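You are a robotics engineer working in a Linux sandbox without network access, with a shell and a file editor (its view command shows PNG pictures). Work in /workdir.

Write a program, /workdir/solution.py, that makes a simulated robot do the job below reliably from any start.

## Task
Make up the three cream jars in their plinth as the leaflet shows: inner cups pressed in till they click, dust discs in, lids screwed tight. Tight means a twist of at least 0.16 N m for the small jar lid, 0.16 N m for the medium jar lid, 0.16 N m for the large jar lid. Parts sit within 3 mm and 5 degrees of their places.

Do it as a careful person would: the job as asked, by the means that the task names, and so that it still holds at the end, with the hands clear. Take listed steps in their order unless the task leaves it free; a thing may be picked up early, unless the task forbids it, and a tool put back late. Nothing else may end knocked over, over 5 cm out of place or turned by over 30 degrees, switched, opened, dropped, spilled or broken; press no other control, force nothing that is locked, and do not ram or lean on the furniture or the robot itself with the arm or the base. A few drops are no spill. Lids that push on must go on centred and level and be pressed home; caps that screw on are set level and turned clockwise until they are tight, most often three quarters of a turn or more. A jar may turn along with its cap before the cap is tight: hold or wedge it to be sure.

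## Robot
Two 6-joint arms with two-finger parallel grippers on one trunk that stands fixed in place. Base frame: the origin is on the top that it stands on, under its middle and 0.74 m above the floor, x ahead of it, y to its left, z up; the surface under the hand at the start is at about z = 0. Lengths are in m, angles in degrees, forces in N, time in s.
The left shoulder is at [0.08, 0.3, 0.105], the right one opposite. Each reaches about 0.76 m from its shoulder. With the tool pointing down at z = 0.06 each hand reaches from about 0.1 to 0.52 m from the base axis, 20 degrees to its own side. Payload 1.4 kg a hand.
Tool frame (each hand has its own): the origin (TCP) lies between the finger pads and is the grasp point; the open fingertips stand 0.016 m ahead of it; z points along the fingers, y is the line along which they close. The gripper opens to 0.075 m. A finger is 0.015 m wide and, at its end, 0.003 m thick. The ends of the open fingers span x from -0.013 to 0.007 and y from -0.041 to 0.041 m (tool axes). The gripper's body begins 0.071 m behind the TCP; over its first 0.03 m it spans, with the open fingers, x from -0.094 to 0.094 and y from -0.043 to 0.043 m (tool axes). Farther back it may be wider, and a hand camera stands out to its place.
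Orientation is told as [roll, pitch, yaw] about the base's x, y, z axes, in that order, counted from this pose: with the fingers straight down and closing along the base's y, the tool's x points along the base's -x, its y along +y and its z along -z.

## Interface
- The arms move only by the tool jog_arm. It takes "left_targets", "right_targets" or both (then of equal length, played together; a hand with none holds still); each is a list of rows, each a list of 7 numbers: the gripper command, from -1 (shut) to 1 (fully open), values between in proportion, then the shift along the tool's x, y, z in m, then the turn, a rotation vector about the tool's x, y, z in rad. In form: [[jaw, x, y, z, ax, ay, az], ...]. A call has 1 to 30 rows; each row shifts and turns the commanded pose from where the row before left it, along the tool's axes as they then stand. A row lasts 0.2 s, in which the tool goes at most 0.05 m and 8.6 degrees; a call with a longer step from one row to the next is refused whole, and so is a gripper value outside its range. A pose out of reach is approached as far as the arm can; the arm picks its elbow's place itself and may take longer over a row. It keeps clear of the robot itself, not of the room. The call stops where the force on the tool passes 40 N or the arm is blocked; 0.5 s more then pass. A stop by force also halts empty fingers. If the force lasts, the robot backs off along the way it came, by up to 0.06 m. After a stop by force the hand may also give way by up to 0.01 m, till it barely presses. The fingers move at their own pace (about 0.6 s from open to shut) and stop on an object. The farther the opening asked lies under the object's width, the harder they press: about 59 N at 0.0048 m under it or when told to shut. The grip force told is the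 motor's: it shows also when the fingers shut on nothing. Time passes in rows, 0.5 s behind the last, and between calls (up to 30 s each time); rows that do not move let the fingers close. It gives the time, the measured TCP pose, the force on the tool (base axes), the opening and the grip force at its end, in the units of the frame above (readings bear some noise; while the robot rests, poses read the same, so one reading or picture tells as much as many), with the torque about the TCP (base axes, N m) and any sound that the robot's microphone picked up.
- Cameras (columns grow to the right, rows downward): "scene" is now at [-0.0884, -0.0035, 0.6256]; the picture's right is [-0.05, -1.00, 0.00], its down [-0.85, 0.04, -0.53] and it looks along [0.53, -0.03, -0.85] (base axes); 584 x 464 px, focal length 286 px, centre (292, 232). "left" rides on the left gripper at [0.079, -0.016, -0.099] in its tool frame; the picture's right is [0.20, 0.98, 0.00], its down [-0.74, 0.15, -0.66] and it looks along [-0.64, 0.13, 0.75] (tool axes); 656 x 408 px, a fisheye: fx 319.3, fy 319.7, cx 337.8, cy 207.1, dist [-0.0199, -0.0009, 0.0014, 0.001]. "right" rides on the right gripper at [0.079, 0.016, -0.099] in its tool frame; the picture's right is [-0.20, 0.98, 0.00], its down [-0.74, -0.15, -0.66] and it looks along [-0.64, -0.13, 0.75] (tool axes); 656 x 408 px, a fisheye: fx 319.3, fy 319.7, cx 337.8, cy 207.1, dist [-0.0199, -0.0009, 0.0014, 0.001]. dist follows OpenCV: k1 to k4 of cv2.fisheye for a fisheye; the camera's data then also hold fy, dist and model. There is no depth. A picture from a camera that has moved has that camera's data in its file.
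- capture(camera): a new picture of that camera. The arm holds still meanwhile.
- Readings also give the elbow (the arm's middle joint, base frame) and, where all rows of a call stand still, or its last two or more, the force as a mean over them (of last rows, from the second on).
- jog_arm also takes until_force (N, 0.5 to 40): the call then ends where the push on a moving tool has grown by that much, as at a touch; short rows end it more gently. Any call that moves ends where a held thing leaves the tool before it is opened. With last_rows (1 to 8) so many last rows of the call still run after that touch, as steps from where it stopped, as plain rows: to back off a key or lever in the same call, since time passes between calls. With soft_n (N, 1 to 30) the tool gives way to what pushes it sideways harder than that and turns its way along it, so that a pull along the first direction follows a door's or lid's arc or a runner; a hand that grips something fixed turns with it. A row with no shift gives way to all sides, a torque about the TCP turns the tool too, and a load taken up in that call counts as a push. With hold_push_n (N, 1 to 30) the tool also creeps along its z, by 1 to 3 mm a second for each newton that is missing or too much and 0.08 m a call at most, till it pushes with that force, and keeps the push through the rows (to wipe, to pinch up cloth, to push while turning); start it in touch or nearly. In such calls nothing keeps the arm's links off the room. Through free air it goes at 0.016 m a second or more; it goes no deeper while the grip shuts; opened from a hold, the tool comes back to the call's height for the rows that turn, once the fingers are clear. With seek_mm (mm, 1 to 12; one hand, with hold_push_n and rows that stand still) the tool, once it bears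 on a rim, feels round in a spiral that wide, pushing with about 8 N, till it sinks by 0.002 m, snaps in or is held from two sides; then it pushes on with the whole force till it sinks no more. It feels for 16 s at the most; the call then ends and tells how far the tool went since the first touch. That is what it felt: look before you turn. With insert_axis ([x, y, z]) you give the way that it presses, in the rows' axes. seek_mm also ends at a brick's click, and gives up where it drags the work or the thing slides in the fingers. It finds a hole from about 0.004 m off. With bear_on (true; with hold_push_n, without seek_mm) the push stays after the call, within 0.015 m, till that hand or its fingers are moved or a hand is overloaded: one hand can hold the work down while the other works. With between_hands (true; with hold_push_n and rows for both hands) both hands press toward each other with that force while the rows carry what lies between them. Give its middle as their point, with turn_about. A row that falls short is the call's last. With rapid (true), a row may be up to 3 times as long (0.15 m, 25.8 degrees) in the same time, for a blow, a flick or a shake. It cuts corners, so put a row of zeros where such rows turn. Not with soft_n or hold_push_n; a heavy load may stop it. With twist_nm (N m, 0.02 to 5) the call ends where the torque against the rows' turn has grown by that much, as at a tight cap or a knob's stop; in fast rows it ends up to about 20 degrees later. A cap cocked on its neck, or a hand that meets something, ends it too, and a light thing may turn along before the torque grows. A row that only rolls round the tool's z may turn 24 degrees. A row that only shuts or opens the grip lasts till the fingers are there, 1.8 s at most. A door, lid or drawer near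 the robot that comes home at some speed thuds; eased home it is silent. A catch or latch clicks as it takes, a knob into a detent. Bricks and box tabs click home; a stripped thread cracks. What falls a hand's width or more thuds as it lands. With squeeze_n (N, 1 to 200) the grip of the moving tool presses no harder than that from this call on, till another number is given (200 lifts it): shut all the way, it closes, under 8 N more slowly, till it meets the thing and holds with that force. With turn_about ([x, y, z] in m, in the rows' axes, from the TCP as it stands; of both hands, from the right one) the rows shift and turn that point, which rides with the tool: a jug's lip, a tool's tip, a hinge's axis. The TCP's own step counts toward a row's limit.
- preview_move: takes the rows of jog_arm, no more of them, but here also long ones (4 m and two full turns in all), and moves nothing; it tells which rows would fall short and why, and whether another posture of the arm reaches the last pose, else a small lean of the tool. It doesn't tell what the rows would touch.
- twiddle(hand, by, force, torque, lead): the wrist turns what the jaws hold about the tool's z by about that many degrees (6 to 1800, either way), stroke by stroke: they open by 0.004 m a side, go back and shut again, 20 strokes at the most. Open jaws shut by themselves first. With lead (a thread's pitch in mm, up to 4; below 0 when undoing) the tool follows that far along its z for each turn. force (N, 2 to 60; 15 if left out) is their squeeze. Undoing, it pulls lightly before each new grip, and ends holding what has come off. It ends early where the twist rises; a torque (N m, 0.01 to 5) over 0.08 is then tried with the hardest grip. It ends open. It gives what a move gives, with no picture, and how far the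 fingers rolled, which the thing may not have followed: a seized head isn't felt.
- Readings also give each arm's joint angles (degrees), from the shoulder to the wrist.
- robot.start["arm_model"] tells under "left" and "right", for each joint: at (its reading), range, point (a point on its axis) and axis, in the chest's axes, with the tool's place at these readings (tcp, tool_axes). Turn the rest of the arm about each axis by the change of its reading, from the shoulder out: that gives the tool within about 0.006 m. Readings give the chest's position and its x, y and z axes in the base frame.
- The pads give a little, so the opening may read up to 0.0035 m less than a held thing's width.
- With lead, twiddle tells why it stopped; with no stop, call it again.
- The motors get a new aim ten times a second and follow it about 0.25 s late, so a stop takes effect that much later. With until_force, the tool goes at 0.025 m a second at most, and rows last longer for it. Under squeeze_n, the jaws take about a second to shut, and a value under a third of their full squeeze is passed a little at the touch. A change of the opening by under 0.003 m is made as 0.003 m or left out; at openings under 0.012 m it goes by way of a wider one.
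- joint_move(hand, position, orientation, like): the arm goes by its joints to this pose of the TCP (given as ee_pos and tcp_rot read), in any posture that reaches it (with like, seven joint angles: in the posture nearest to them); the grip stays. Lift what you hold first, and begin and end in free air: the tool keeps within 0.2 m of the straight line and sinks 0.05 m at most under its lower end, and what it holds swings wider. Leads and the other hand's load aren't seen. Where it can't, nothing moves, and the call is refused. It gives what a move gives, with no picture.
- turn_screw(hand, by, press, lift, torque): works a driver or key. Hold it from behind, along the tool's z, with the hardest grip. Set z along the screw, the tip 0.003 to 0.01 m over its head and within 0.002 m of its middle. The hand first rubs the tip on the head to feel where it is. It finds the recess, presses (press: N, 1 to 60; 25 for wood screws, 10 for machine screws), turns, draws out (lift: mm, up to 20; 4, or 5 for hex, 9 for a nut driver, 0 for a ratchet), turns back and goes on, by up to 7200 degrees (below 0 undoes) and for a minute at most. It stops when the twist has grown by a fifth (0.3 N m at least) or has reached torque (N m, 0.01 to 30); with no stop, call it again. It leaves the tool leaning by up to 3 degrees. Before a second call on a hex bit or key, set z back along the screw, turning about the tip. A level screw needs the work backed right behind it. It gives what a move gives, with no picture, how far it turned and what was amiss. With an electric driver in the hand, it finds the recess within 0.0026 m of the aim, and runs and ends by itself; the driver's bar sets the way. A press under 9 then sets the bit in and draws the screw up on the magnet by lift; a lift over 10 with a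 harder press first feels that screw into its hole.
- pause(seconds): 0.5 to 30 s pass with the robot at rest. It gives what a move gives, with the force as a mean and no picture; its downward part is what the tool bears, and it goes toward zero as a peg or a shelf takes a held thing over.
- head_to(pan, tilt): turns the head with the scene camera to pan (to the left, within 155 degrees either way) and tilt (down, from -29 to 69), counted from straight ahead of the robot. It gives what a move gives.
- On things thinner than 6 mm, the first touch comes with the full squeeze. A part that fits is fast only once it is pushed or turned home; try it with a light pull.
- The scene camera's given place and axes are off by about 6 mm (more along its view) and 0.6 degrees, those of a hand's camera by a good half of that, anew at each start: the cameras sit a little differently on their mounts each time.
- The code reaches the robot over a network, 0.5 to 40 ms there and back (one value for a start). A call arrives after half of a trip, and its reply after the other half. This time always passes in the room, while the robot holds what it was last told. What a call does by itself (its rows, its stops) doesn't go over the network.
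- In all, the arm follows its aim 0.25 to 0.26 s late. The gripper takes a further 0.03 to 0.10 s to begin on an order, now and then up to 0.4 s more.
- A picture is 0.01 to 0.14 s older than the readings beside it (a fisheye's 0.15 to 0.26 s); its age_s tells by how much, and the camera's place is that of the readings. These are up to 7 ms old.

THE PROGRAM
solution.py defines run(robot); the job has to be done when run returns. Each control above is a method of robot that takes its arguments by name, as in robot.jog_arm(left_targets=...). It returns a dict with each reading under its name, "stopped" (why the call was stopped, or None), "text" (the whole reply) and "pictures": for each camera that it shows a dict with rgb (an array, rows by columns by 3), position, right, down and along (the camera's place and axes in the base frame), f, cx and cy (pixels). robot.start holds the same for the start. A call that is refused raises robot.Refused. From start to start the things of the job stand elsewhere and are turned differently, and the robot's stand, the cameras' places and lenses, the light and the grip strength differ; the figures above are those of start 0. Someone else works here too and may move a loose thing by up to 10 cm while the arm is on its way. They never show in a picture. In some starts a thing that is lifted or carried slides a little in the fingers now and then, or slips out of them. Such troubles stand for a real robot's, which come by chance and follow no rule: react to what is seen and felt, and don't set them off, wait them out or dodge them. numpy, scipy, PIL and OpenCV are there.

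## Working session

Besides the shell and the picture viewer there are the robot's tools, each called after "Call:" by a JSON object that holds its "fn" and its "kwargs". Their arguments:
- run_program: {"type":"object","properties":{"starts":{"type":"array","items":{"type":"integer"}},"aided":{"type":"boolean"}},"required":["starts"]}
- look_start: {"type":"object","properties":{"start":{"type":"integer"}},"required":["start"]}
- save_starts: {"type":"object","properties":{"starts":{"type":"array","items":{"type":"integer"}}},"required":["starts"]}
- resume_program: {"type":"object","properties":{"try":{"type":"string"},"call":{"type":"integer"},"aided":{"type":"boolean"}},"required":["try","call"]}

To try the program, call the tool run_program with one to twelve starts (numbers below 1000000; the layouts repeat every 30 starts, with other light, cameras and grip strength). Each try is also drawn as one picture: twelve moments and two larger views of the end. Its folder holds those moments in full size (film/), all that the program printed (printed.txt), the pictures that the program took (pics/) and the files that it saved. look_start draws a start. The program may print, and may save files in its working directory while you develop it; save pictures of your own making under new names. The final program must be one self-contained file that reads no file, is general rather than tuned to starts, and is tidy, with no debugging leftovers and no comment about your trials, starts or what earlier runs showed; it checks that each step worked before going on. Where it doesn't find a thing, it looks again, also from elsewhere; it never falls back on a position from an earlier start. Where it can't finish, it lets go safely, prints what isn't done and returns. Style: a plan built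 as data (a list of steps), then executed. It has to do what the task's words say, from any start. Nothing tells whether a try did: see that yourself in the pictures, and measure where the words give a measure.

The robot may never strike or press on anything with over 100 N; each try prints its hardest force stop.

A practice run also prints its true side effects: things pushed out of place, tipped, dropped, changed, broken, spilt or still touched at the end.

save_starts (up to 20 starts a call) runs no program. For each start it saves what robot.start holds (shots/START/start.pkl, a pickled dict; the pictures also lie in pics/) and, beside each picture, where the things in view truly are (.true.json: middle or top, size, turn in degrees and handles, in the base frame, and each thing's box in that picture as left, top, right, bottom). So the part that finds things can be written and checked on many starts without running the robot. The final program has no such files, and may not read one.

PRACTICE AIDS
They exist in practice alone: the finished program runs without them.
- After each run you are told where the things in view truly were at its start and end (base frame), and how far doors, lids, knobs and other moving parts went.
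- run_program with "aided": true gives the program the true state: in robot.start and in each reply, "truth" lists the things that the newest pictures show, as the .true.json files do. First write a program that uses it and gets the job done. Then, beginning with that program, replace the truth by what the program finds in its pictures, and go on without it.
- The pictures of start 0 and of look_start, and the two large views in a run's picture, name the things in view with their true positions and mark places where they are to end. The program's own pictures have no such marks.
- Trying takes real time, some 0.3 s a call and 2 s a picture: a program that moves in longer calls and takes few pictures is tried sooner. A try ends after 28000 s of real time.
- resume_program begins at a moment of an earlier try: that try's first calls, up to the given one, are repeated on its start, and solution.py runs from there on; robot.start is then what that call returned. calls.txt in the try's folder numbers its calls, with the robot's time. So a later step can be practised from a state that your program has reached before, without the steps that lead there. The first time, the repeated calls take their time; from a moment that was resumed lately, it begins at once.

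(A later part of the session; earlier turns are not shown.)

Call:
{"fn": "resume_program", "kwargs": {"try": "011_start9", "call": 332, "aided": true}}

```text
start 9: the program ran to its end; ended at 411 s after 15 calls; force stops 0; side effects: jars small cup is still touched; picture: runs/012_start9/film.png
truly, at the start (base frame, m): small outer jar middle [0.362, 0.247, 0.027], turned -7.0 degrees; small dust disc middle [0.15, -0.148, 0.008], turned 4.0 degrees; medium outer jar middle [0.438, -0.032, 0.03], turned 111.0 degrees; medium dust disc middle [0.435, -0.16, 0.016], turned -167.0 degrees; large outer jar middle [0.275, 0.287, 0.03], turned -36.0 degrees; large dust disc middle [0.424, -0.234, 0.016], turned 27.0 degrees; small inner cup middle [0.251, 0.011, 0.025], turned -149.0 degrees; small jar lid middle [0.269, -0.4, 0.018], turned 165.0 degrees; medium inner cup middle [0.072, -0.146, 0.02], turned 126.0 degrees; medium jar lid middle [0.32, -0.311, 0.021], turned -84.0 degrees; large inner cup middle [0.169, -0.008, 0.021], turned -106.0 degrees; large jar lid middle [0.35, -0.407, 0.018], turned -81.0 degrees; teal t-shirt middle [0.447, 0.468, 0.044], its own corners (two of the hem, then the upper outer ends) [[0.353, 0.459, 0.004], [0.457, 0.487, 0.002], [0.366, 0.339, 0.012], [0.378, 0.527, 0.001]], the middle of its top edge [0.557, 0.435, 0.004], 12% lying open; jar plinth middle [0.343, -0.055, 0.02], turned -90.0 degrees; kit board middle [0.345, -0.055, 0.004], turned -90.0 degrees; cream jar leaflet middle [0.615, -0.082, 0.133], turned -91.0 degrees
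truly, at the end (base frame, m): small outer jar middle [0.348, 0.03, 0.041], turned -90.0 degrees; small dust disc middle [0.15, -0.148, 0.008], turned 4.0 degrees; medium outer jar middle [0.348, -0.047, 0.044], turned -179.0 degrees; medium dust disc middle [0.435, -0.16, 0.016], turned -167.0 degrees; large outer jar middle [0.348, -0.131, 0.045], turned -90.0 degrees; large dust disc middle [0.424, -0.234, 0.016], turned 27.0 degrees; small inner cup middle [0.348, 0.03, 0.045], turned 155.0 degrees; small jar lid middle [0.269, -0.4, 0.018], turned 165.0 degrees; medium inner cup middle [0.072, -0.146, 0.02], turned 126.0 degrees; medium jar lid middle [0.32, -0.311, 0.021], turned -84.0 degrees; large inner cup middle [0.169, -0.008, 0.021], turned -106.0 degrees; large jar lid middle [0.35, -0.407, 0.018], turned -81.0 degrees; jar plinth middle [0.343, -0.055, 0.02], turned -90.0 degrees; kit board middle [0.345, -0.055, 0.004], turned -90.0 degrees; cream jar leaflet middle [0.615, -0.082, 0.133], turned -91.0 degrees
0 ([0.3417, 0.0427, 0.0795], [-3.3, -1.9, -118.5], [0.9, -1.5, -0.4], 0.0241) [347  30  41] t0 [0.022, 0.06] | [347  30  46] t0 [0.029, 0.063]
8 ([0.3427, 0.0421, 0.0759], [-2.2, -2.2, -118.1], [1.1, -3.8, 6.2], 0.0241) [347  30  41] t0 [0.022, 0.06] | [348  30  46] t1 [0.028, 0.063]
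14 ([0.3427, 0.0426, 0.0745], [-1.5, -2.1, -118.2], [0.6, -2.1, 11.9], 0.0241) [348  30  41] t0 [0.022, 0.06] | [348  30  46] t2 [0.028, 0.063]
20 ([0.3423, 0.0421, 0.0734], [0.0, -1.8, -118.3], [-0.3, -1.3, 16.5], 0.0241) [348  30  41] t0 [0.022, 0.06] | [348  30  45] t1 [0.027, 0.062]
up ([0.3425, 0.0421, 0.0738], [0.0, -1.8, -118.3], [-3.4, 1.8, 9.6], 0.0241) [348  30  41] t0 [0.022, 0.06] | [348  30  45] t0 [0.027, 0.062]
up ([0.3427, 0.0423, 0.0739], [0.0, -1.8, -118.3], [-3.4, 1.7, 8.9], 0.0241) [348  30  41] t0 [0.022, 0.06] | [348  30  45] t0 [0.027, 0.062]
up ([0.3429, 0.0422, 0.0743], [-0.4, -1.6, -118.3], [-4.3, 3.7, 4.9], 0.0241) [348  30  41] t0 [0.022, 0.06] | [348  30  45] t0 [0.028, 0.062]
up ([0.343, 0.0424, 0.0747], [-1.6, -1.6, -118.2], [-2.8, 1.4, 1.7], 0.0241) [348  30  41] t0 [0.022, 0.06] | [348  30  45] t0 [0.028, 0.062]
```

```bash
cd /workdir; cat > solution.py <<'E'
import numpy as np
def run(robot):
    def TT(tag,r):
        print(tag,r['left_ee_pos'],r['left_tcp_rot'],r['left_ft_force'],r.get('left_mean force'))
    j=2*.0245/.075-1
    for k in (8,25,25,35,35,35): r=robot.jog_arm(left_targets=[[j,0,0,0,0,0,0]]*3,hold_push_n=k);TT(k,r)
    print(r['text'][-500:])
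    for k in (1,1,1): TT('ease',robot.jog_arm(left_targets=[[j,0,0,0,0,0,0]]*5,hold_push_n=k))
    for k in (.008,.008,.008): TT('up',robot.jog_arm(left_targets=[[j,0,0,-k,0,0,0]]))
    print([(t['centre'],t['tilt']) for t in robot.capture(camera='left')['truth'] if t['name']=='small outer jar'])
E
```

```text
(no output)
```

Call:
{"fn": "resume_program", "kwargs": {"try": "011_start9", "call": 332, "aided": true}}

```text
start 9: the program crashed; ended at 407 s after 4 calls; force stops 0; side effects: jars small cup is still touched; picture: runs/013_start9/film.png
truly, at the start (base frame, m): small outer jar middle [0.362, 0.247, 0.027], turned -7.0 degrees; small dust disc middle [0.15, -0.148, 0.008], turned 4.0 degrees; medium outer jar middle [0.438, -0.032, 0.03], turned 111.0 degrees; medium dust disc middle [0.435, -0.16, 0.016], turned -167.0 degrees; large outer jar middle [0.275, 0.287, 0.03], turned -36.0 degrees; large dust disc middle [0.424, -0.234, 0.016], turned 27.0 degrees; small inner cup middle [0.251, 0.011, 0.025], turned -149.0 degrees; small jar lid middle [0.269, -0.4, 0.018], turned 165.0 degrees; medium inner cup middle [0.072, -0.146, 0.02], turned 126.0 degrees; medium jar lid middle [0.32, -0.311, 0.021], turned -84.0 degrees; large inner cup middle [0.169, -0.008, 0.021], turned -106.0 degrees; large jar lid middle [0.35, -0.407, 0.018], turned -81.0 degrees; teal t-shirt middle [0.447, 0.468, 0.044], its own corners (two of the hem, then the upper outer ends) [[0.353, 0.459, 0.004], [0.457, 0.487, 0.002], [0.366, 0.339, 0.012], [0.378, 0.527, 0.001]], the middle of its top edge [0.557, 0.435, 0.004], 12% lying open; jar plinth middle [0.343, -0.055, 0.02], turned -90.0 degrees; kit board middle [0.345, -0.055, 0.004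], turned -90.0 degrees; cream jar leaflet middle [0.615, -0.082, 0.133], turned -91.0 degrees
truly, at the end (base frame, m): small outer jar middle [0.348, 0.03, 0.041], turned -90.0 degrees; small dust disc middle [0.15, -0.148, 0.008], turned 4.0 degrees; medium outer jar middle [0.348, -0.047, 0.043], turned -179.0 degrees; medium dust disc middle [0.435, -0.16, 0.016], turned -167.0 degrees; large outer jar middle [0.348, -0.131, 0.045], turned -90.0 degrees; large dust disc middle [0.424, -0.234, 0.016], turned 27.0 degrees; small inner cup middle [0.348, 0.03, 0.045], turned 155.0 degrees; small jar lid middle [0.269, -0.4, 0.018], turned 165.0 degrees; medium inner cup middle [0.072, -0.146, 0.02], turned 126.0 degrees; medium jar lid middle [0.32, -0.311, 0.02], turned -84.0 degrees; large inner cup middle [0.169, -0.008, 0.021], turned -106.0 degrees; large jar lid middle [0.35, -0.407, 0.018], turned -81.0 degrees; jar plinth middle [0.343, -0.055, 0.02], turned -90.0 degrees; kit board middle [0.345, -0.055, 0.004], turned -90.0 degrees; cream jar leaflet middle [0.615, -0.082, 0.133], turned -91.0 degrees
8 [0.343, 0.0425, 0.0766] [-2.8, -2.0, -118.4] [2.9, -3.8, 5.2] [1.01, -1.36, 3.06]
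25 [0.3425, 0.0424, 0.0746] [-1.4, -2.1, -118.2] [0.6, -2.3, 11.6] [1.33, -2.84, 10.16]
25 [0.3421, 0.0422, 0.0733] [0.1, -1.7, -118.4] [-1.4, -2.3, 16.7] [-0.3, -1.96, 16.27]
Traceback (most recent call last):
  File "solution.py", line 6, in run
    for k in (8,25,25,35,35,35): r=robot.jog_arm(left_targets=[[j,0,0,0,0,0,0]]*3,hold_push_n=k);TT(k,r)
                                   ~~~~~~~~~~~~~^^^^^^^^^^^^^^^^^^^^^^^^^^^^^^^^^^^^^^^^^^^^^^^^
Refused: 35 is not a number from 1 to 30
```

```bash
cd /workdir; sed -i 's/(8,25,25,35,35,35)/(8,25,25,30,30,30,30)/' solution.py
```

```text
(no output)
```

Call:
{"fn": "resume_program", "kwargs": {"try": "011_start9", "call": 332, "aided": true}}

```text
start 9: the program ran to its end; ended at 418 s after 14 calls; force stops 0; side effects: none; picture: runs/014_start9/film.png
truly, at the start (base frame, m): small outer jar middle [0.362, 0.247, 0.027], turned -7.0 degrees; small dust disc middle [0.15, -0.148, 0.008], turned 4.0 degrees; medium outer jar middle [0.438, -0.032, 0.03], turned 111.0 degrees; medium dust disc middle [0.435, -0.16, 0.016], turned -167.0 degrees; large outer jar middle [0.275, 0.287, 0.03], turned -36.0 degrees; large dust disc middle [0.424, -0.234, 0.016], turned 27.0 degrees; small inner cup middle [0.251, 0.011, 0.025], turned -149.0 degrees; small jar lid middle [0.269, -0.4, 0.018], turned 165.0 degrees; medium inner cup middle [0.072, -0.146, 0.02], turned 126.0 degrees; medium jar lid middle [0.32, -0.311, 0.021], turned -84.0 degrees; large inner cup middle [0.169, -0.008, 0.021], turned -106.0 degrees; large jar lid middle [0.35, -0.407, 0.018], turned -81.0 degrees; teal t-shirt middle [0.447, 0.468, 0.044], its own corners (two of the hem, then the upper outer ends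) [[0.353, 0.459, 0.004], [0.457, 0.487, 0.002], [0.366, 0.339, 0.012], [0.378, 0.527, 0.001]], the middle of its top edge [0.557, 0.435, 0.004], 12% lying open; jar plinth middle [0.343, -0.055, 0.02], turned -90.0 degrees; kit board middle [0.345, -0.055, 0.004], turned -90.0 degrees; cream jar leaflet middle [0.615, -0.082, 0.133], turned -91.0 degrees
truly, at the end (base frame, m): small outer jar middle [0.348, 0.03, 0.041], turned -90.0 degrees; small dust disc middle [0.15, -0.148, 0.008], turned 4.0 degrees; medium outer jar middle [0.348, -0.047, 0.044], turned -179.0 degrees; medium dust disc middle [0.435, -0.16, 0.016], turned -167.0 degrees; large outer jar middle [0.348, -0.131, 0.045], turned -90.0 degrees; large dust disc middle [0.424, -0.234, 0.016], turned 27.0 degrees; small inner cup middle [0.348, 0.03, 0.045], turned 155.0 degrees; small jar lid middle [0.269, -0.4, 0.018], turned 165.0 degrees; medium inner cup middle [0.072, -0.146, 0.02], turned 126.0 degrees; medium jar lid middle [0.32, -0.311, 0.021], turned -84.0 degrees; large inner cup middle [0.169, -0.008, 0.021], turned -106.0 degrees; large jar lid middle [0.35, -0.407, 0.018], turned -81.0 degrees; jar plinth middle [0.343, -0.055, 0.02], turned -90.0 degrees; kit board middle [0.345, -0.055, 0.004], turned -90.0 degrees; cream jar leaflet middle [0.615, -0.082, 0.133], turned -91.0 degrees
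8 [0.343, 0.0425, 0.0766] [-2.8, -2.0, -118.4] [2.9, -3.8, 5.2] [1.01, -1.36, 3.06]
25 [0.3425, 0.0424, 0.0746] [-1.4, -2.1, -118.2] [0.6, -2.3, 11.6] [1.33, -2.84, 10.16]
25 [0.3421, 0.0422, 0.0733] [0.1, -1.7, -118.4] [-1.4, -2.3, 16.7] [-0.3, -1.96, 16.27]
30 [0.3422, 0.0422, 0.0727] [1.0, -1.8, -118.4] [-2.3, -1.8, 22.9] [-1.8, -1.2, 21.3]
30 [0.342, 0.0424, 0.0718] [1.6, -1.6, -118.5] [-3.8, 0.5, 25.3] [-3.05, -0.57, 25.0]
30 [0.3417, 0.0431, 0.0706] [1.9, -1.2, -118.5] [-4.6, 1.4, 27.1] [-3.54, -0.13, 27.08]
30 [0.3414, 0.0435, 0.0684] [1.8, -1.1, -118.5] [-4.6, 0.1, 28.3] [-4.42, 0.1, 27.68]
.1505]
right_tcp_rot: [-0.5, -0.1, -60.7]
right_ft_force: [0.8, -0.4, -0.7]
right_mean force: [0.42, -0.3, 0.13]
right_moment: [0.01, 0.01, 0.0]
right_gripper_width: 0.0749
right_finger_force: 0.1
right_joint angles: [-63.5, -8.0, 0.0, 106.2, 81.6, 90.5, -2.8]
right_elbow: [0.0531, -0.2849, 0.3659]
left joints allow a turn about the tool's z of: [40.0, -200.0]
chest position: [0.0001, 0.0, 0.1049]
chest axes: [[1.0, 0.0, 0.0003], [0.0, 1.0, 0.0], [-0.0003, 0.0, 1.0]]
head pan, tilt: [-3.3, 61.0]
ease [0.3428, 0.0423, 0.0734] [0.9, -1.0, -118.5] [-5.2, 1.8, 12.7] [-5.07, 1.87, 16.56]
ease [0.3434, 0.0422, 0.0738] [-0.2, -1.3, -118.4] [-3.3, 1.9, 7.8] [-3.83, 2.32, 7.97]
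ease [0.3435, 0.0422, 0.074] [-0.3, -1.4, -118.4] [-3.8, 1.2, 4.3] [-3.48, 2.48, 5.09]
up [0.3434, 0.0426, 0.075] [-1.1, -1.6, -118.2] [-3.6, 4.0, -0.8] None
up [0.3419, 0.0447, 0.0763] [-2.4, -1.6, -118.1] [-1.9, 1.3, -1.1] None
up [0.3421, 0.045, 0.0828] [-2.5, -1.6, -118.1] [-1.8, 2.7, -1.5] None
[([0.348, 0.03, 0.041], 0)]
```

```bash
cd /workdir && ls -la . src dev runs | head -100 && wc -l src/*.py && cat build.py
```

```text
.:
total 48
drwxr-xr-x  8 agent agent 4096 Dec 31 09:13 .
drwxr-xr-x 22 root  root  4096 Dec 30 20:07 ..
-rw-r--r--  1 agent agent  444 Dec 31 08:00 build.py
drwxr-xr-x  3 agent agent 4096 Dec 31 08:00 dev
-rw-r--r--  1 agent agent  396 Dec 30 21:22 ov.py
-rw-r--r--  1 agent agent 1403 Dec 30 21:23 ov2.py
drwxr-xr-x  2 agent agent 4096 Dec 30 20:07 pics
drwxr-xr-x 19 agent agent 4096 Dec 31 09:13 runs
drwxr-xr-x 32 agent agent 4096 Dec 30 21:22 shots
-rw-r--r--  1 agent agent  607 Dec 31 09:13 solution.py
drwxr-xr-x  3 agent agent 4096 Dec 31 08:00 src
drwxr-xr-x  3 agent agent 4096 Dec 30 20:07 start0

dev:
total 8688
drwxr-xr-x 3 agent agent    4096 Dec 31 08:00 .
drwxr-xr-x 8 agent agent    4096 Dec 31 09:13 ..
drwxr-xr-x 2 agent agent    4096 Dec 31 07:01 __pycache__
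-rw-r--r-- 1 agent agent    1066 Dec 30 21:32 ba.py
-rw-r--r-- 1 agent agent    1526 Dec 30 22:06 c1.py
-rw-r--r-- 1 agent agent    3224 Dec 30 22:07 c2.py
-rw-r--r-- 1 agent agent  139595 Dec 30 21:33 cal.pkl
-rw-r--r-- 1 agent agent  188278 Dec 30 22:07 chains.pkl
-rw-r--r-- 1 agent agent 2798302 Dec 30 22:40 ck_lid0.pkl
-rw-r--r-- 1 agent agent 2798434 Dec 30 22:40 ck_lid1.pkl
-rw-r--r-- 1 agent agent 2798527 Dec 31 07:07 ck_lid2.pkl
-rw-r--r-- 1 agent agent    3820 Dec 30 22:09 dims.py
-rw-r--r-- 1 agent agent    1365 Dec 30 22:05 f1.py
-rw-r--r-- 1 agent agent     807 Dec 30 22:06 f2.py
-rw-r--r-- 1 agent agent     851 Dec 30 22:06 f3.py
-rw-r--r-- 1 agent agent    6650 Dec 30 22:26 f_eyes_old.py
-rw-r--r-- 1 agent agent     368 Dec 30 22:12 fing.npy
-rw-r--r-- 1 agent agent    6061 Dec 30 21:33 fit0.py
-rw-r--r-- 1 agent agent    1774 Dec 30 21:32 fit1.py
-rw-r--r-- 1 agent agent    1242 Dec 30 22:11 g1.py
-rw-r--r-- 1 agent agent    4193 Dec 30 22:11 g2.py
-rw-r--r-- 1 agent agent    1698 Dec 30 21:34 k1.py
-rw-r--r-- 1 agent agent    2126 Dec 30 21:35 k2.py
-rw-r--r-- 1 agent agent    1481 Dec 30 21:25 kin.py
-rw-r--r-- 1 agent agent    2917 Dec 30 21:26 lib0.py
-rw-r--r-- 1 agent agent     937 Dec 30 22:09 m1.py
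-rw-r--r-- 1 agent agent     808 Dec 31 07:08 m2.py
-rw-r--r-- 1 agent agent     513 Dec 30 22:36 mont.py
-rw-r--r-- 1 agent agent     260 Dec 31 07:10 s0.py
-rw-r--r-- 1 agent agent    2716 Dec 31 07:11 s1.py
-rw-r--r-- 1 agent agent    1976 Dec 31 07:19 s2.py
-rw-r--r-- 1 agent agent    1190 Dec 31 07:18 s3.py
-rw-r--r-- 1 agent agent    3446 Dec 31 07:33 s4.py
-rw-r--r-- 1 agent agent     802 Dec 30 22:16 t1.py
-rw-r--r-- 1 agent agent     675 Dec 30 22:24 t2.py
-rw-r--r-- 1 agent agent    5396 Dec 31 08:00 trace.py
-rw-r--r-- 1 agent agent     676 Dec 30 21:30 v1.py
-rw-r--r-- 1 agent agent     955 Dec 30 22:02 v2.py
-rw-r--r-- 1 agent agent    6757 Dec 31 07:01 x.py

runs:
total 76
drwxr-xr-x 19 agent agent 4096 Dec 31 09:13 .
drwxr-xr-x  8 agent agent 4096 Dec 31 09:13 ..
drwxr-xr-x  3 agent agent 4096 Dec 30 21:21 002_start1
drwxr-xr-x  4 agent agent 4096 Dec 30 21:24 004_start0
drwxr-xr-x  4 agent agent 4096 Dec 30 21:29 005_start0
drwxr-xr-x  4 agent agent 4096 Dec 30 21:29 005_start1
drwxr-xr-x  4 agent agent 4096 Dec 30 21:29 005_start4
drwxr-xr-x  4 agent agent 4096 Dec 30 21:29 005_start8
drwxr-xr-x  4 agent agent 4096 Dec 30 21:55 006_start11
drwxr-xr-x  4 agent agent 4096 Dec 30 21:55 006_start22
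drwxr-xr-x  4 agent agent 4096 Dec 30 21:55 006_start23
drwxr-xr-x  4 agent agent 4096 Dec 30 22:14 007_start3
drwxr-xr-x  4 agent agent 4096 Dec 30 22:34 008_start9
drwxr-xr-x  3 agent agent 4096 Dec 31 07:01 009_start9
drwxr-xr-x  4 agent agent 4096 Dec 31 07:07 010_start9
drwxr-xr-x  4 agent agent 4096 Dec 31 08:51 011_start9
drwxr-xr-x  4 agent agent 4096 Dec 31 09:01 012_start9
drwxr-xr-x  3 agent agent 4096 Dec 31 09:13 013_start9
drwxr-xr-x  4 agent agent 4096 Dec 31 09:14 014_start9

src:
total 116
drwxr-xr-x 3 agent agent  4096 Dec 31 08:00 .
drwxr-xr-x 8 agent agent  4096 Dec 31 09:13 ..
drwxr-xr-x 2 agent agent  4096 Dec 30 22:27 __pycache__
-rw-r--r-- 1 agent agent  2442 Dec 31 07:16 a_math.py
-rw-r--r-- 1 agent agent 11386 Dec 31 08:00 b_shapes.py
-rw-r--r-- 1 agent agent 10452 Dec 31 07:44 c_vision.py
-rw-r--r-- 1 agent agent  9882 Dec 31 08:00 d_arm.py
-rw-r--r-- 1 agent agent  5043 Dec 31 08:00 e_bench.py
-rw-r--r-- 1 agent agent  9794 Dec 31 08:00 f_search.py
-rw-r--r-- 1 agent agent  9505 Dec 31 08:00 g_moves.py
-rw-r--r-- 1 agent agent  7237 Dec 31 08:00 h_grasps.py
-rw-r--r-- 1 agent agent  9965 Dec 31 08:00 i_cell.py
-rw-r--r-- 1 agent agent 11899 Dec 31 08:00 j_steps.py
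  102 src/a_math.py
  240 src/b_shapes.py
  186 src/c_vision.py
  209 src/d_arm.py
  108 src/e_bench.py
  185 src/f_search.py
  207 src/g_moves.py
  141 src/h_grasps.py
  211 src/i_cell.py
  277 src/j_steps.py
 1866 total
"build.py [dev]: joins src/*.py into solution.py; dev appends the tracing wrapper"
import sys,glob,re
parts=[re.sub(r'^from [a-z]_\w+ import \*\n','\n',open(f).read()).strip('\n') for f in sorted(glob.glob('/workdir/src/?_*.py'))]
text='\n\n\n'.join(parts)+'\n'
if len(sys.argv)>1: text+='\n\n'+open('/workdir/dev/trace.py').read()
open('/workdir/solution.py','w').write(text);compile(text,'solution.py','exec');print(text.count('\n'),'lines')
```

```bash
cd /workdir && cat src/a_math.py src/b_shapes.py src/d_arm.py
```

```text
"""Makes up three cream jars in their plinth, in the leaflet's order: jars, cups, discs, lids.

All places are told in a room frame that is tied to the plinth. Each arm is calibrated against the
plinth with its hand camera, and each part is found by fitting its edges to the pictures.
"""
import functools
import itertools
from dataclasses import dataclass

import cv2
import numpy as np
from scipy.optimize import least_squares, linear_sum_assignment
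from scipy.spatial import ConvexHull

# ---------------------------------------------------------------- poses

DEG = np.pi / 180
X_AXIS, Y_AXIS, UP = np.eye(3)
TOOL_DOWN = np.diag([-1.0, 1.0, -1.0])


def rot(vector):
    return cv2.Rodrigues(np.asarray(vector, float))[0]


def rotvec(R):
    axis = np.array([R[2, 1] - R[1, 2], R[0, 2] - R[2, 0], R[1, 0] - R[0, 1]]) / 2
    sine, cosine = np.linalg.norm(axis), (np.trace(R) - 1) / 2
    if sine < 1e-6:
        return axis if cosine > 0 else cv2.Rodrigues(np.array(R))[0].ravel()
    return axis / sine * np.arctan2(sine, cosine)


def pose(R=np.eye(3), p=(0, 0, 0)):
    M = np.eye(4)
    M[:3, :3], M[:3, 3] = R, p
    return M


def inverse(M):
    return pose(M[:3, :3].T, -M[:3, :3].T @ M[:3, 3])


def carry(M, points):
    return np.asarray(points) @ M[:3, :3].T + M[:3, 3]


def step_pose(step):
    """The pose of a shift and a rotation vector."""
    return pose(rot(step[3:]), step[:3])


def pose_step(M):
    return np.r_[M[:3, 3], rotvec(M[:3, :3])]


def shifted(M, shift):
    return pose(M[:3, :3], M[:3, 3] + shift)


def unit(v):
    v = np.asarray(v, float)
    return v / (np.linalg.norm(v, axis=-1, keepdims=True) + 1e-12)


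def dot(a, b):
    return (a * b).sum(-1)


def angle(a, b):
    return np.arccos(np.clip(dot(unit(a), unit(b)), -1, 1))


def swing(a, b):
    """The least rotation that takes direction a to direction b."""
    return rot(unit(np.cross(a, b)) * angle(a, b))


def heading(yaw):
    return np.array([np.cos(yaw), np.sin(yaw), 0.0])


def wrap(value, period=2 * np.pi):
    return (value + period / 2) % period - period / 2


def between(A, B, share):
    turn = rotvec(A[:3, :3].T @ B[:3, :3])
    return pose(A[:3, :3] @ rot(turn * share), A[:3, 3] + (B[:3, 3] - A[:3, 3]) * share)


def tilt(M):
    return angle(M[:3, 2], UP)


def bearing(v):
    return np.arctan2(v[1], v[0])


def turned(M, R, point):
    """A pose turned about a point."""
    return pose(R, point - R @ point) @ M
from a_math import *
# ---------------------------------------------------------------- shapes

# Colour keys: which of a picture's three channels rises on stepping onto a face across its edge.
LIGHT, PINK, GOLD = np.eye(3)
DARK, ANY, UNSEEN = -LIGHT, np.zeros(3), np.full(3, np.nan)
CHANNELS = np.array([[0.33, 0.34, 0.33], [1.0, -1.0, 0.0], [0.5, 0.25, -0.75]], np.float32)


class Ring:
    """A solid ring or cylinder about the z axis."""

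    def __init__(self, inner, outer, low, high):
        self.inner, self.outer, self.low, self.high = inner, outer, low, high

    def cuts(self, points, eye, margin):
        """Whether the solid, grown by margin, stands between each point and the eye."""
        ray = eye - points
        rise = np.where(np.abs(ray[:, 2]) < 1e-9, 1e-9, ray[:, 2])
        ends = (np.array([[self.low - margin], [self.high + margin]]) - points[:, 2]) / rise
        first, last = ends.min(0).clip(0, 1), ends.max(0).clip(0, 1)
        start, ray = points[:, :2], ray[:, :2]
        nearest = np.clip(-dot(start, ray) / (dot(ray, ray) + 1e-12), first, last)
        radius = [np.linalg.norm(start + t[:, None] * ray, axis=1) for t in (nearest, first, last)]
        return ((last > first) & (radius[0] < self.outer + margin)
                & (np.maximum(radius[1], radius[2]) > self.inner - margin))

    def gap(self, points):
        """About how far each point lies outside the solid."""
        radius, z = np.hypot(points[:, 0], points[:, 1]), points[:, 2]
        return np.max([radius - self.outer, z - self.high, self.low - z], axis=0)

    def corners(self):
        turn = np.arange(24) * 15 * DEG
        return np.array([[self.outer * np.cos(a), self.outer * np.sin(a), z]
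                         for a in turn for z in (self.low, self.high)])


class Hull:
    """A convex solid."""

    def __init__(self, vertices):
        self.vertices = np.array(vertices, float)
        self.planes = np.unique(ConvexHull(self.vertices).equations.round(7), axis=0)

    def cuts(self, points, eye, margin):
        depth = points @ self.planes[:, :3].T + self.planes[:, 3] - margin
        rate = (eye - points) @ self.planes[:, :3].T
        rate = np.where(np.abs(rate) < 1e-12, 1e-12, rate)
        first = np.where(rate < 0, -depth / rate, 0).max(1).clip(0, None)
        last = np.where(rate > 0, -depth / rate, 1).min(1).clip(None, 1)
        return last > first

    def gap(self, points):
        return (points @ self.planes[:, :3].T + self.planes[:, 3]).max(1)

    def corners(self):
        return self.vertices


def box(xs, ys, zs):
    return Hull(list(itertools.product(xs, ys, zs)))


def block(half_x, half_y, low, high):
    return box((-half_x, half_x), (-half_y, half_y), (low, high))


def edge(points, tangents, face, other, outline, crease=UNSEEN, fillet=0.0):
    """Samples of an edge between two faces, as rows.

    outline is the colour key where just one of the faces shows, crease the key for stepping onto
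    the first face where both show."""
    n = len(points)
    columns = [points, tangents, face, other, outline, crease]
    return np.hstack([np.broadcast_to(c, (n, 3)) for c in columns] + [np.full((n, 1), fillet)])


def line(a, b, face, other, outline, crease=UNSEEN, fillet=0.0, count=10):
    a, b = np.array(a, float), np.array(b, float)
    share = (np.arange(count) + 0.7) / (count + 0.4)
    return edge(a + (b - a) * share[:, None], unit(b - a), face, other, outline, crease, fillet)


def circle(radius, z, face, wall, outline, crease=UNSEEN, count=56):
    """The edge between a flat face and a wall that looks outward (1) or inward (-1)."""
    turn = (np.arange(count) + 0.5) * 2 * np.pi / count
    radial = np.c_[np.cos(turn), np.sin(turn), np.zeros(count)]
    return edge(radial * radius + UP * z, np.cross(UP, radial), face, wall * radial, outline, crease)


def underside(radius, z):
    """A circle that counts only when it is seen from below."""
    rows = circle(radius, z, -UP, 1, LIGHT, LIGHT)
    rows[:, 9:12] = 0.05 * rows[:, 9:12] - UP
    return rows


def square(middle, half, face, wall, outline, crease=UNSEEN, fillet=0.0, counts=(10, 10)):
    """The same as circle, for a rectangle."""
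    rows = []
    for (out, along), sign in itertools.product(((0, 1), (1, 0)), (1, -1)):
        normal, span = sign * np.eye(3)[out], np.eye(3)[along] * half[along]
        centre = np.array(middle) + normal * half[out]
        rows.append(line(centre - span, centre + span, face, wall * normal, outline, crease, fillet,
                         counts[along]))
    return np.vstack(rows)


def posts(half, low, high, outline, crease=UNSEEN, fillet=0.0, count=8):
    """The four upright edges of a block."""
    return np.vstack([line((a * half[0], b * half[1], low), (a * half[0], b * half[1], high),
                           a * X_AXIS, b * Y_AXIS, outline, crease, fillet, count)
                      for a, b in itertools.product((1, -1), repeat=2)])


class Shape:
    """A thing's solids, its edges and its round walls (radius, low, high, colour key)."""

    def __init__(self, solids, edges, walls=()):
        self.solids, self.edges, self.walls = solids, np.vstack(edges), walls
        self.corners = np.vstack([solid.corners() for solid in solids])
        self.middle = (self.corners.min(0) + self.corners.max(0)) / 2
        self.extent = np.linalg.norm(self.corners - self.middle, axis=1).max()

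    def gap(self, points):
        return np.min([solid.gap(points) for solid in self.solids], axis=0)

    def hides(self, points, eye, margin):
        return np.any([solid.cuts(points, eye, margin) for solid in self.solids], axis=0)

    def contour(self, eye):
        """Edge points, their outward directions, colour keys and visibility, as seen from eye."""
        rows = [self.edges]
        for (radius, low, high, key), side in itertools.product(self.walls, (1, -1)):
            spread = np.arccos(min(1.0, radius / (np.hypot(*eye[:2]) + 1e-9)))
            radial = heading(np.arctan2(eye[1], eye[0]) + side * spread)
            toward = side * np.cross(radial, UP)
            rows.append(line(radius * radial + UP * low, radius * radial + UP * high,
                             radial + toward, radial - toward, key, count=8))
        rows = np.vstack(rows)
        points, tangents, face, other, outline, crease = np.split(rows[:, :18], 6, axis=1)
        sight = unit(eye - points)
        facing = np.c_[dot(face, sight), dot(other, sight)]
        both = facing.min(1) > 0
        outward = unit(np.cross(tangents, sight))
        outward *= np.sign(dot(outward, np.where(both[:, None], other - face, other + face)))[:, None]
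        keys = np.where(both[:, None], crease, outline)
        points = points + outward * rows[:, 18:]
        seen = (facing.max(1) > 0.03) & ~np.isnan(keys[:, 0]) & ~self.hides(points, eye, -0.0003)
        return points, outward, np.nan_to_num(keys), seen


def jar_shape(half, height):
    shoulder, neck, bore, fillet = height - 0.0088, half - 0.0037, half - 0.007, 0.0015
    core = (half - fillet, half - fillet)
    edges = [square((0, 0, shoulder - fillet), core, UP, 1, PINK, fillet=fillet),
             square((0, 0, fillet), core, -UP, 1, PINK, fillet=fillet),
             posts(core, fillet, shoulder - fillet, PINK, fillet=fillet),
             circle(neck, height, UP, 1, PINK), circle(bore, height, UP, -1, LIGHT, LIGHT)]
    solids = [block(half - fillet / 2, half - fillet / 2, fillet / 2, shoulder - fillet / 2),
              Ring(bore, neck, shoulder - fillet, height)]
    return Shape(solids, edges)


def cup_shape(half, height):
    flange, body, bore, lip, foot = half - 0.0046, half - 0.0071, half - 0.009, 0.0015, 0.002
    edges = [circle(flange, height, UP, 1, ANY, ANY), circle(bore, height, UP, -1, LIGHT, LIGHT),
             circle(body, foot, -UP, 1, ANY, ANY)]
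    solids = [Ring(bore, body, foot, height - lip), Ring(bore, flange, height - lip, height),
              Ring(0, bore, 0, foot)]
    return Shape(solids, edges, [(body, foot, height - lip, ANY)])


def disc_shape(half, height):
    radius, plug, deck, plate, tab = half - 0.005, half - 0.0105, 0.0077, 0.0015, (0.00855, 0.00125)
    edges = [circle(radius, deck, UP, 1, LIGHT, LIGHT, count=72),
             square((0, 0, height), tab, UP, 1, ANY, ANY, counts=(8, 1)),
             square((0, 0, deck), tab, -UP, 1, ANY, counts=(8, 1)),
             posts(tab, deck, height, ANY, count=3),
             underside(radius, deck - plate), underside(plug, 0)]
    solids = [Ring(0, plug, 0, deck - plate), Ring(0, radius, deck - plate, deck), block(*tab, deck, height)]
    return Shape(solids, edges)


def lid_shape(half, height):
    bore = half - 0.002
    edges = [circle(half, height - 0.0003, UP, 1, GOLD, ANY), circle(half, 0, -UP, 1, GOLD),
             circle(bore, 0, -UP, -1, ANY, ANY)]
    solids = [Ring(bore, half, 0, height), Ring(0, half, height - 0.002, height)]
    return Shape(solids, edges, [(half, 0, height, GOLD)])


# A finger's sections from its tip back: z, near x, far x, inner and outer y beyond the half opening.
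FINGER = np.array([[15.5, 6.8, -5.0, 0.15, 2.75], [-11.3, 6.8, -28.2, 0.9, 7.5], [-44, 7, -58, 3.1, 21.1]]) / 1000
TIP = FINGER[0, 0]
BITE = 0.006         # how far behind the tips the fingers bear on a part


@functools.cache
def hand_shape(opening):
    solids, edges = [box((-0.09, 0.012), (-0.06, 0.06), (-0.1, -0.066))], []
    for side in (1, -1):
        rings = np.array([[(x, side * (opening / 2 + y), z)
                           for x, y in ((close, inner), (close, outer), (far, outer), (far, inner))]
                          for z, close, far, inner, outer in FINGER])
        solids.append(Hull(np.vstack([rings[2], rings[2] + (0, side * 0.003, -0.025)])))
        for level, (end, root) in enumerate(zip(rings, rings[1:])):
            across, along = end + root - np.roll(end + root, 1, 0), end - root + np.roll(end - root, 1, 0)
            faces = side * unit(np.cross(across, along))
            solids.append(Hull(np.vstack([end, root])))
            edges += [line(end[k], root[k], faces[k], faces[(k + 1) % 4], DARK, count=12) for k in (0, 1, 3)]
            if level == 0:
                edges += [line(end[k - 1], end[k], UP, faces[k], DARK, count=3) for k in (0, 1)]
    return Shape(solids, edges)


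# The plinth's frame lies in the middle of its top.
PLINTH_HALF, PLINTH_TOP, POCKET_DEPTH = (0.044, 0.128), 0.032, 0.0092
POCKETS = [(0.005, 0.084, 0.0217), (0.005, 0.008, 0.0257), (0.005, -0.076, 0.0297)]
BOARD_HALF, BOARD_TOP, BOARD_SHIFT = (0.14, 0.335), 0.008, 0.002


def plinth_shape():
    """A floor's edge is hollow, so its key is the other way round."""
    wide, long = PLINTH_HALF
    edges = [square((0, 0, 0), PLINTH_HALF, UP, 1, DARK, LIGHT, counts=(10, 30))]
    spans, done = [], long
    for x, y, half in POCKETS:
        edges += [square((x, y, 0), (half, half), UP, -1, DARK, LIGHT),
                  square((x, y, -POCKET_DEPTH), (half, half), UP, -1, UNSEEN, DARK)]
        spans += [((-wide, wide), (y + half, done)), ((-wide, x - half), (y - half, y + half)),
                  ((x + half, wide), (y - half, y + half))]
        done = y - half
    spans.append(((-wide, wide), (-long, done)))
    heights = (BOARD_TOP - PLINTH_TOP, 0)
    return Shape([box(xs, ys, heights) for xs, ys in spans], edges)


PLINTH = plinth_shape()
from c_vision import *
# ---------------------------------------------------------------- the arm's chain and its errors

JOINTS = [0, 1, 3, 4, 5, 6]
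# Errors of an arm: its base (shift, turn), its joints' zeros, its camera's mount (shift, turn).
ERROR_MEAN = np.r_[0.003, 0, -0.003, 0, -0.9 * DEG, 0, np.zeros(12)]
ERROR_SPREAD = np.r_[0.012, 0.01, 0.005, np.array([0.5, 0.5, 1, 0.7, 0.7, 0.7, 2.5, 2, 2.5]) * DEG,
                     [0.004] * 3, [0.25 * DEG] * 3]
VIEW_SPREAD = np.r_[[0.0005] * 3, [0.13 * DEG] * 3]
CALIBRATION_VIEWS, MOST_VIEWS = 8, 24


class Chain:
    """The arm's joints as the motors read them, and where the tool then truly is."""

    def __init__(self, start, side):
        model, chest = start["arm_model"][side], np.array(start["chest position"])
        self.home, self.limits = np.radians(model["at"])[JOINTS], np.radians(model["range"])[JOINTS]
        self.limits[2, 0] = 20 * DEG
        self.points, self.axes = np.array(model["point"])[JOINTS] + chest, unit(np.array(model["axis"])[JOINTS])
        left, _, right = np.linalg.svd(np.array(model["tool_axes"]).T)
        self.tool = pose(left @ right, model["tcp"] + chest)
        self.told_mount = inverse(self.read(self.home)) @ camera_pose(start["pictures"][side])
        self.errors = ERROR_MEAN.copy()
        self.views, self.finger_views = [], []

    def links(self, joints):
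        M, points, axes = np.eye(4), [], []
        for point, axis, turn in zip(self.points, self.axes, joints - self.home):
            points.append(carry(M, point))
            axes.append(M[:3, :3] @ axis)
            R = rot(axis * turn)
            M = M @ pose(R, point - R @ point)
        return M @ self.tool, np.array(points), np.array(axes)

    def read(self, joints):
        return self.links(joints)[0]

    def true(self, joints, errors=None):
        errors = self.errors if errors is None else errors
        return step_pose(errors[:6]) @ self.read(joints + errors[6:12])

    def mount(self, errors=None):
        return step_pose((self.errors if errors is None else errors)[12:]) @ self.told_mount

    def solve(self, goal, joints):
        """The joints that read as this pose, or None."""
        for _ in range(14):
            M, points, axes = self.links(joints)
            miss = np.r_[goal[:3, 3] - M[:3, 3], 0.2 * rotvec(goal[:3, :3] @ M[:3, :3].T)]
            if np.linalg.norm(miss) < 2e-5:
                return joints
            slope = np.vstack([np.cross(axes, M[:3, 3] - points).T, 0.2 * axes.T])
            step = np.linalg.solve(slope.T @ slope + 1e-6 * np.eye(6), slope.T @ miss)
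            joints = joints + step * min(1, 0.5 / np.abs(step).max())
        return None

    def reach(self, goal):
        """The joints that truly bring the tool to this pose, whatever their limits, or None."""
        out = goal[:3, 3] - self.points[0]
        azimuth = np.arctan2(out[1], out[0])
        yaw = np.arctan2(-goal[0, 1], goal[1, 1])
        guess = np.array([-azimuth, 25 * DEG, 77 * DEG, 78 * DEG, 90 * DEG, wrap(yaw - azimuth)])
        if abs(guess[5]) > 150 * DEG:
            return None
        joints = self.solve(inverse(step_pose(self.errors[:6])) @ goal, guess)
        return None if joints is None else joints - self.errors[6:12]

    def room(self, joints):
        """How far the joints are from their limits."""
        return -np.inf if joints is None else np.minimum(joints - self.limits[:, 0], self.limits[:, 1] - joints).min()

    def learn_fingers(self, seen, info):
        """Takes in a view of the fingers: the tool's pose as seen from the camera."""
        spread = np.linalg.inv(info + np.eye(6)) + np.diag(VIEW_SPREAD ** 2) / 4
        self.finger_views.append((inverse(seen), np.linalg.cholesky(np.linalg.inv(spread)).T))
        self.adjust()

    def learn_plinth(self, joints, seen, info, plinth):
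        """Takes in a view of the plinth: its pose as seen from the camera at these joints."""
        spread = np.linalg.inv(info + np.eye(6)) + np.diag(VIEW_SPREAD ** 2)
        self.views.append((joints, inverse(seen), np.linalg.cholesky(np.linalg.inv(spread)).T, plinth))
        if len(self.views) > MOST_VIEWS:
            apart = [min(np.linalg.norm(a[0] - b[0]) for b in self.views if b is not a) for a in self.views]
            self.views.pop(int(np.argmin(apart)))
        self.adjust()

    def adjust(self):
        def misfit(errors):
            mount = self.mount(errors)
            rows = [weight @ pose_step(back @ inverse(self.true(joints, errors) @ mount) @ plinth)
                    for joints, back, weight, plinth in self.views]
            rows += [weight @ pose_step(back @ inverse(mount)) for back, weight in self.finger_views]
            return np.concatenate(rows + [(errors - ERROR_MEAN) / ERROR_SPREAD])

        self.errors = least_squares(misfit, self.errors, x_scale=ERROR_SPREAD, loss="soft_l1", f_scale=2,
                                    max_nfev=6 if len(self.views) < 10 else 3).x


# ---------------------------------------------------------------- moving an arm

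OPEN = 0.075
PLAY = 0.13 * DEG           # backlash of the first joint, to either side
ROW_SHIFT, ROW_TURN = 0.035, 8 * DEG
JOINT_MARGIN = 1.5 * DEG


class Trouble(Exception):
    """A step did not go as it should."""


class Arm:
    """One arm. Its poses are the tool's true ones, in the room."""

    def __init__(self, robot, side):
        self.robot, self.side, self.sign = robot, side, 1 if side == "left" else -1
        self.chain = Chain(robot.start, side)
        self.base = self.chain.points[0] * (1, 1, 0)
        self.trim = np.eye(4)        # what the last look found amiss with the calibration here
        self.jaw, self.play, self.joints = OPEN, np.zeros(6), self.chain.home
        self.held, self.grip = None, None       # the part in the fingers and its pose in the tool's frame
        self.snaps = 0
        self.take(robot.start)

    def take(self, reply):
        roll, pitch, yaw = np.radians(reply[f"{self.side}_tcp_rot"])
        self.read = pose(rot(UP * yaw) @ rot(Y_AXIS * pitch) @ rot(X_AXIS * roll) @ TOOL_DOWN,
                         reply[f"{self.side}_ee_pos"])
        told = np.radians(reply[f"{self.side}_joint angles"])[JOINTS]
        joints = self.chain.solve(self.read, told)
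        joints = told if joints is None else joints
        self.play[0] = np.clip(self.play[0] - (joints[0] - self.joints[0]), -PLAY, PLAY)
        self.joints, self.reply = joints, reply
        self.opening = reply[f"{self.side}_gripper_width"]
        self.snaps += any(line.startswith("heard") and "snap" in line for line in reply["text"].splitlines())
        return reply

    @property
    def tool(self):
        return self.trim @ self.chain.true(self.joints + self.play)

    def joints_for(self, goal):
        return self.chain.reach(inverse(self.trim) @ goal)

    def reaches(self, goal, margin=JOINT_MARGIN):
        return self.chain.room(self.joints_for(goal)) > margin

    def azimuth(self, point):
        return bearing(point - self.base)

    def leaned(self, goal, pivot=None, most=44 * DEG):
        """The pose, leaning outward about a point as far as the arm needs to reach it, or None."""
        across = np.cross(heading(self.azimuth(goal[:3, 3])), UP)
        for lean in np.r_[0:6 * DEG:DEG, 6 * DEG:44 * DEG:2 * DEG]:
            other = turned(goal, rot(across * lean), goal[:3, 3] if pivot is None else pivot)
            if lean <= most and self.reaches(other):
                return other
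        return None

    def jog(self, steps, **options):
        """Plays steps of the tool in its own axes, and gives the last reply."""
        rows = [[2 * self.jaw / OPEN - 1, *map(float, step)] for step in steps]
        for first in range(0, len(rows), 30):
            reply = self.take(self.robot.jog_arm(**{f"{self.side}_targets": rows[first:first + 30]}, **options))
            if reply["stopped"]:
                break
        return reply

    def follow(self, reads, pace=1.0, **options):
        """Goes through poses as the motors read them."""
        steps = []
        for A, B in zip([self.read, *reads], reads):
            step = pose_step(inverse(A) @ B)
            count = int(max(np.linalg.norm(step[:3]) / ROW_SHIFT, np.linalg.norm(step[3:]) / ROW_TURN) / pace) + 1
            marks = [between(A, B, k / count) for k in range(count + 1)]
            steps += [pose_step(inverse(a) @ b) for a, b in zip(marks, marks[1:])]
        return self.jog(steps, **options)

    def glide(self, goal, pace=1.0, **options):
        """Goes straight to a pose near by."""
        joints = self.joints_for(goal)
        if joints is None:
            return self.follow([self.read @ inverse(self.tool) @ goal], pace, **options)
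        return self.follow([self.chain.read(joints - self.play)], pace, **options)

    def miss(self, goal, point=(0, 0, 0)):
        """By how much a point of the tool, and the tool's bearing, fall short of a goal."""
        tool = self.tool
        return carry(goal, point) - carry(tool, point), np.linalg.norm(rotvec(goal[:3, :3] @ tool[:3, :3].T))

    def settle(self, goal, within, point=(0, 0, 0), height=0.0015, tries=8):
        """Creeps up on a pose against the joints' friction; tells whether it got there."""
        for attempt in range(tries + 1):
            shift, turn = self.miss(goal, point)
            if np.hypot(*shift[:2]) < within and abs(shift[2]) < height and turn < 0.9 * DEG:
                return True
            if attempt == tries or self.glide(goal)["stopped"]:
                return False

    def still(self, rows, **options):
        return self.jog(np.zeros((rows, 6)), **options)

    def spread(self, opening):
        self.jaw = float(np.clip(opening, 0, OPEN))
        self.still(2)

    def shut(self, squeeze):
        self.jaw = 0.0
        self.still(6, squeeze_n=squeeze)
```

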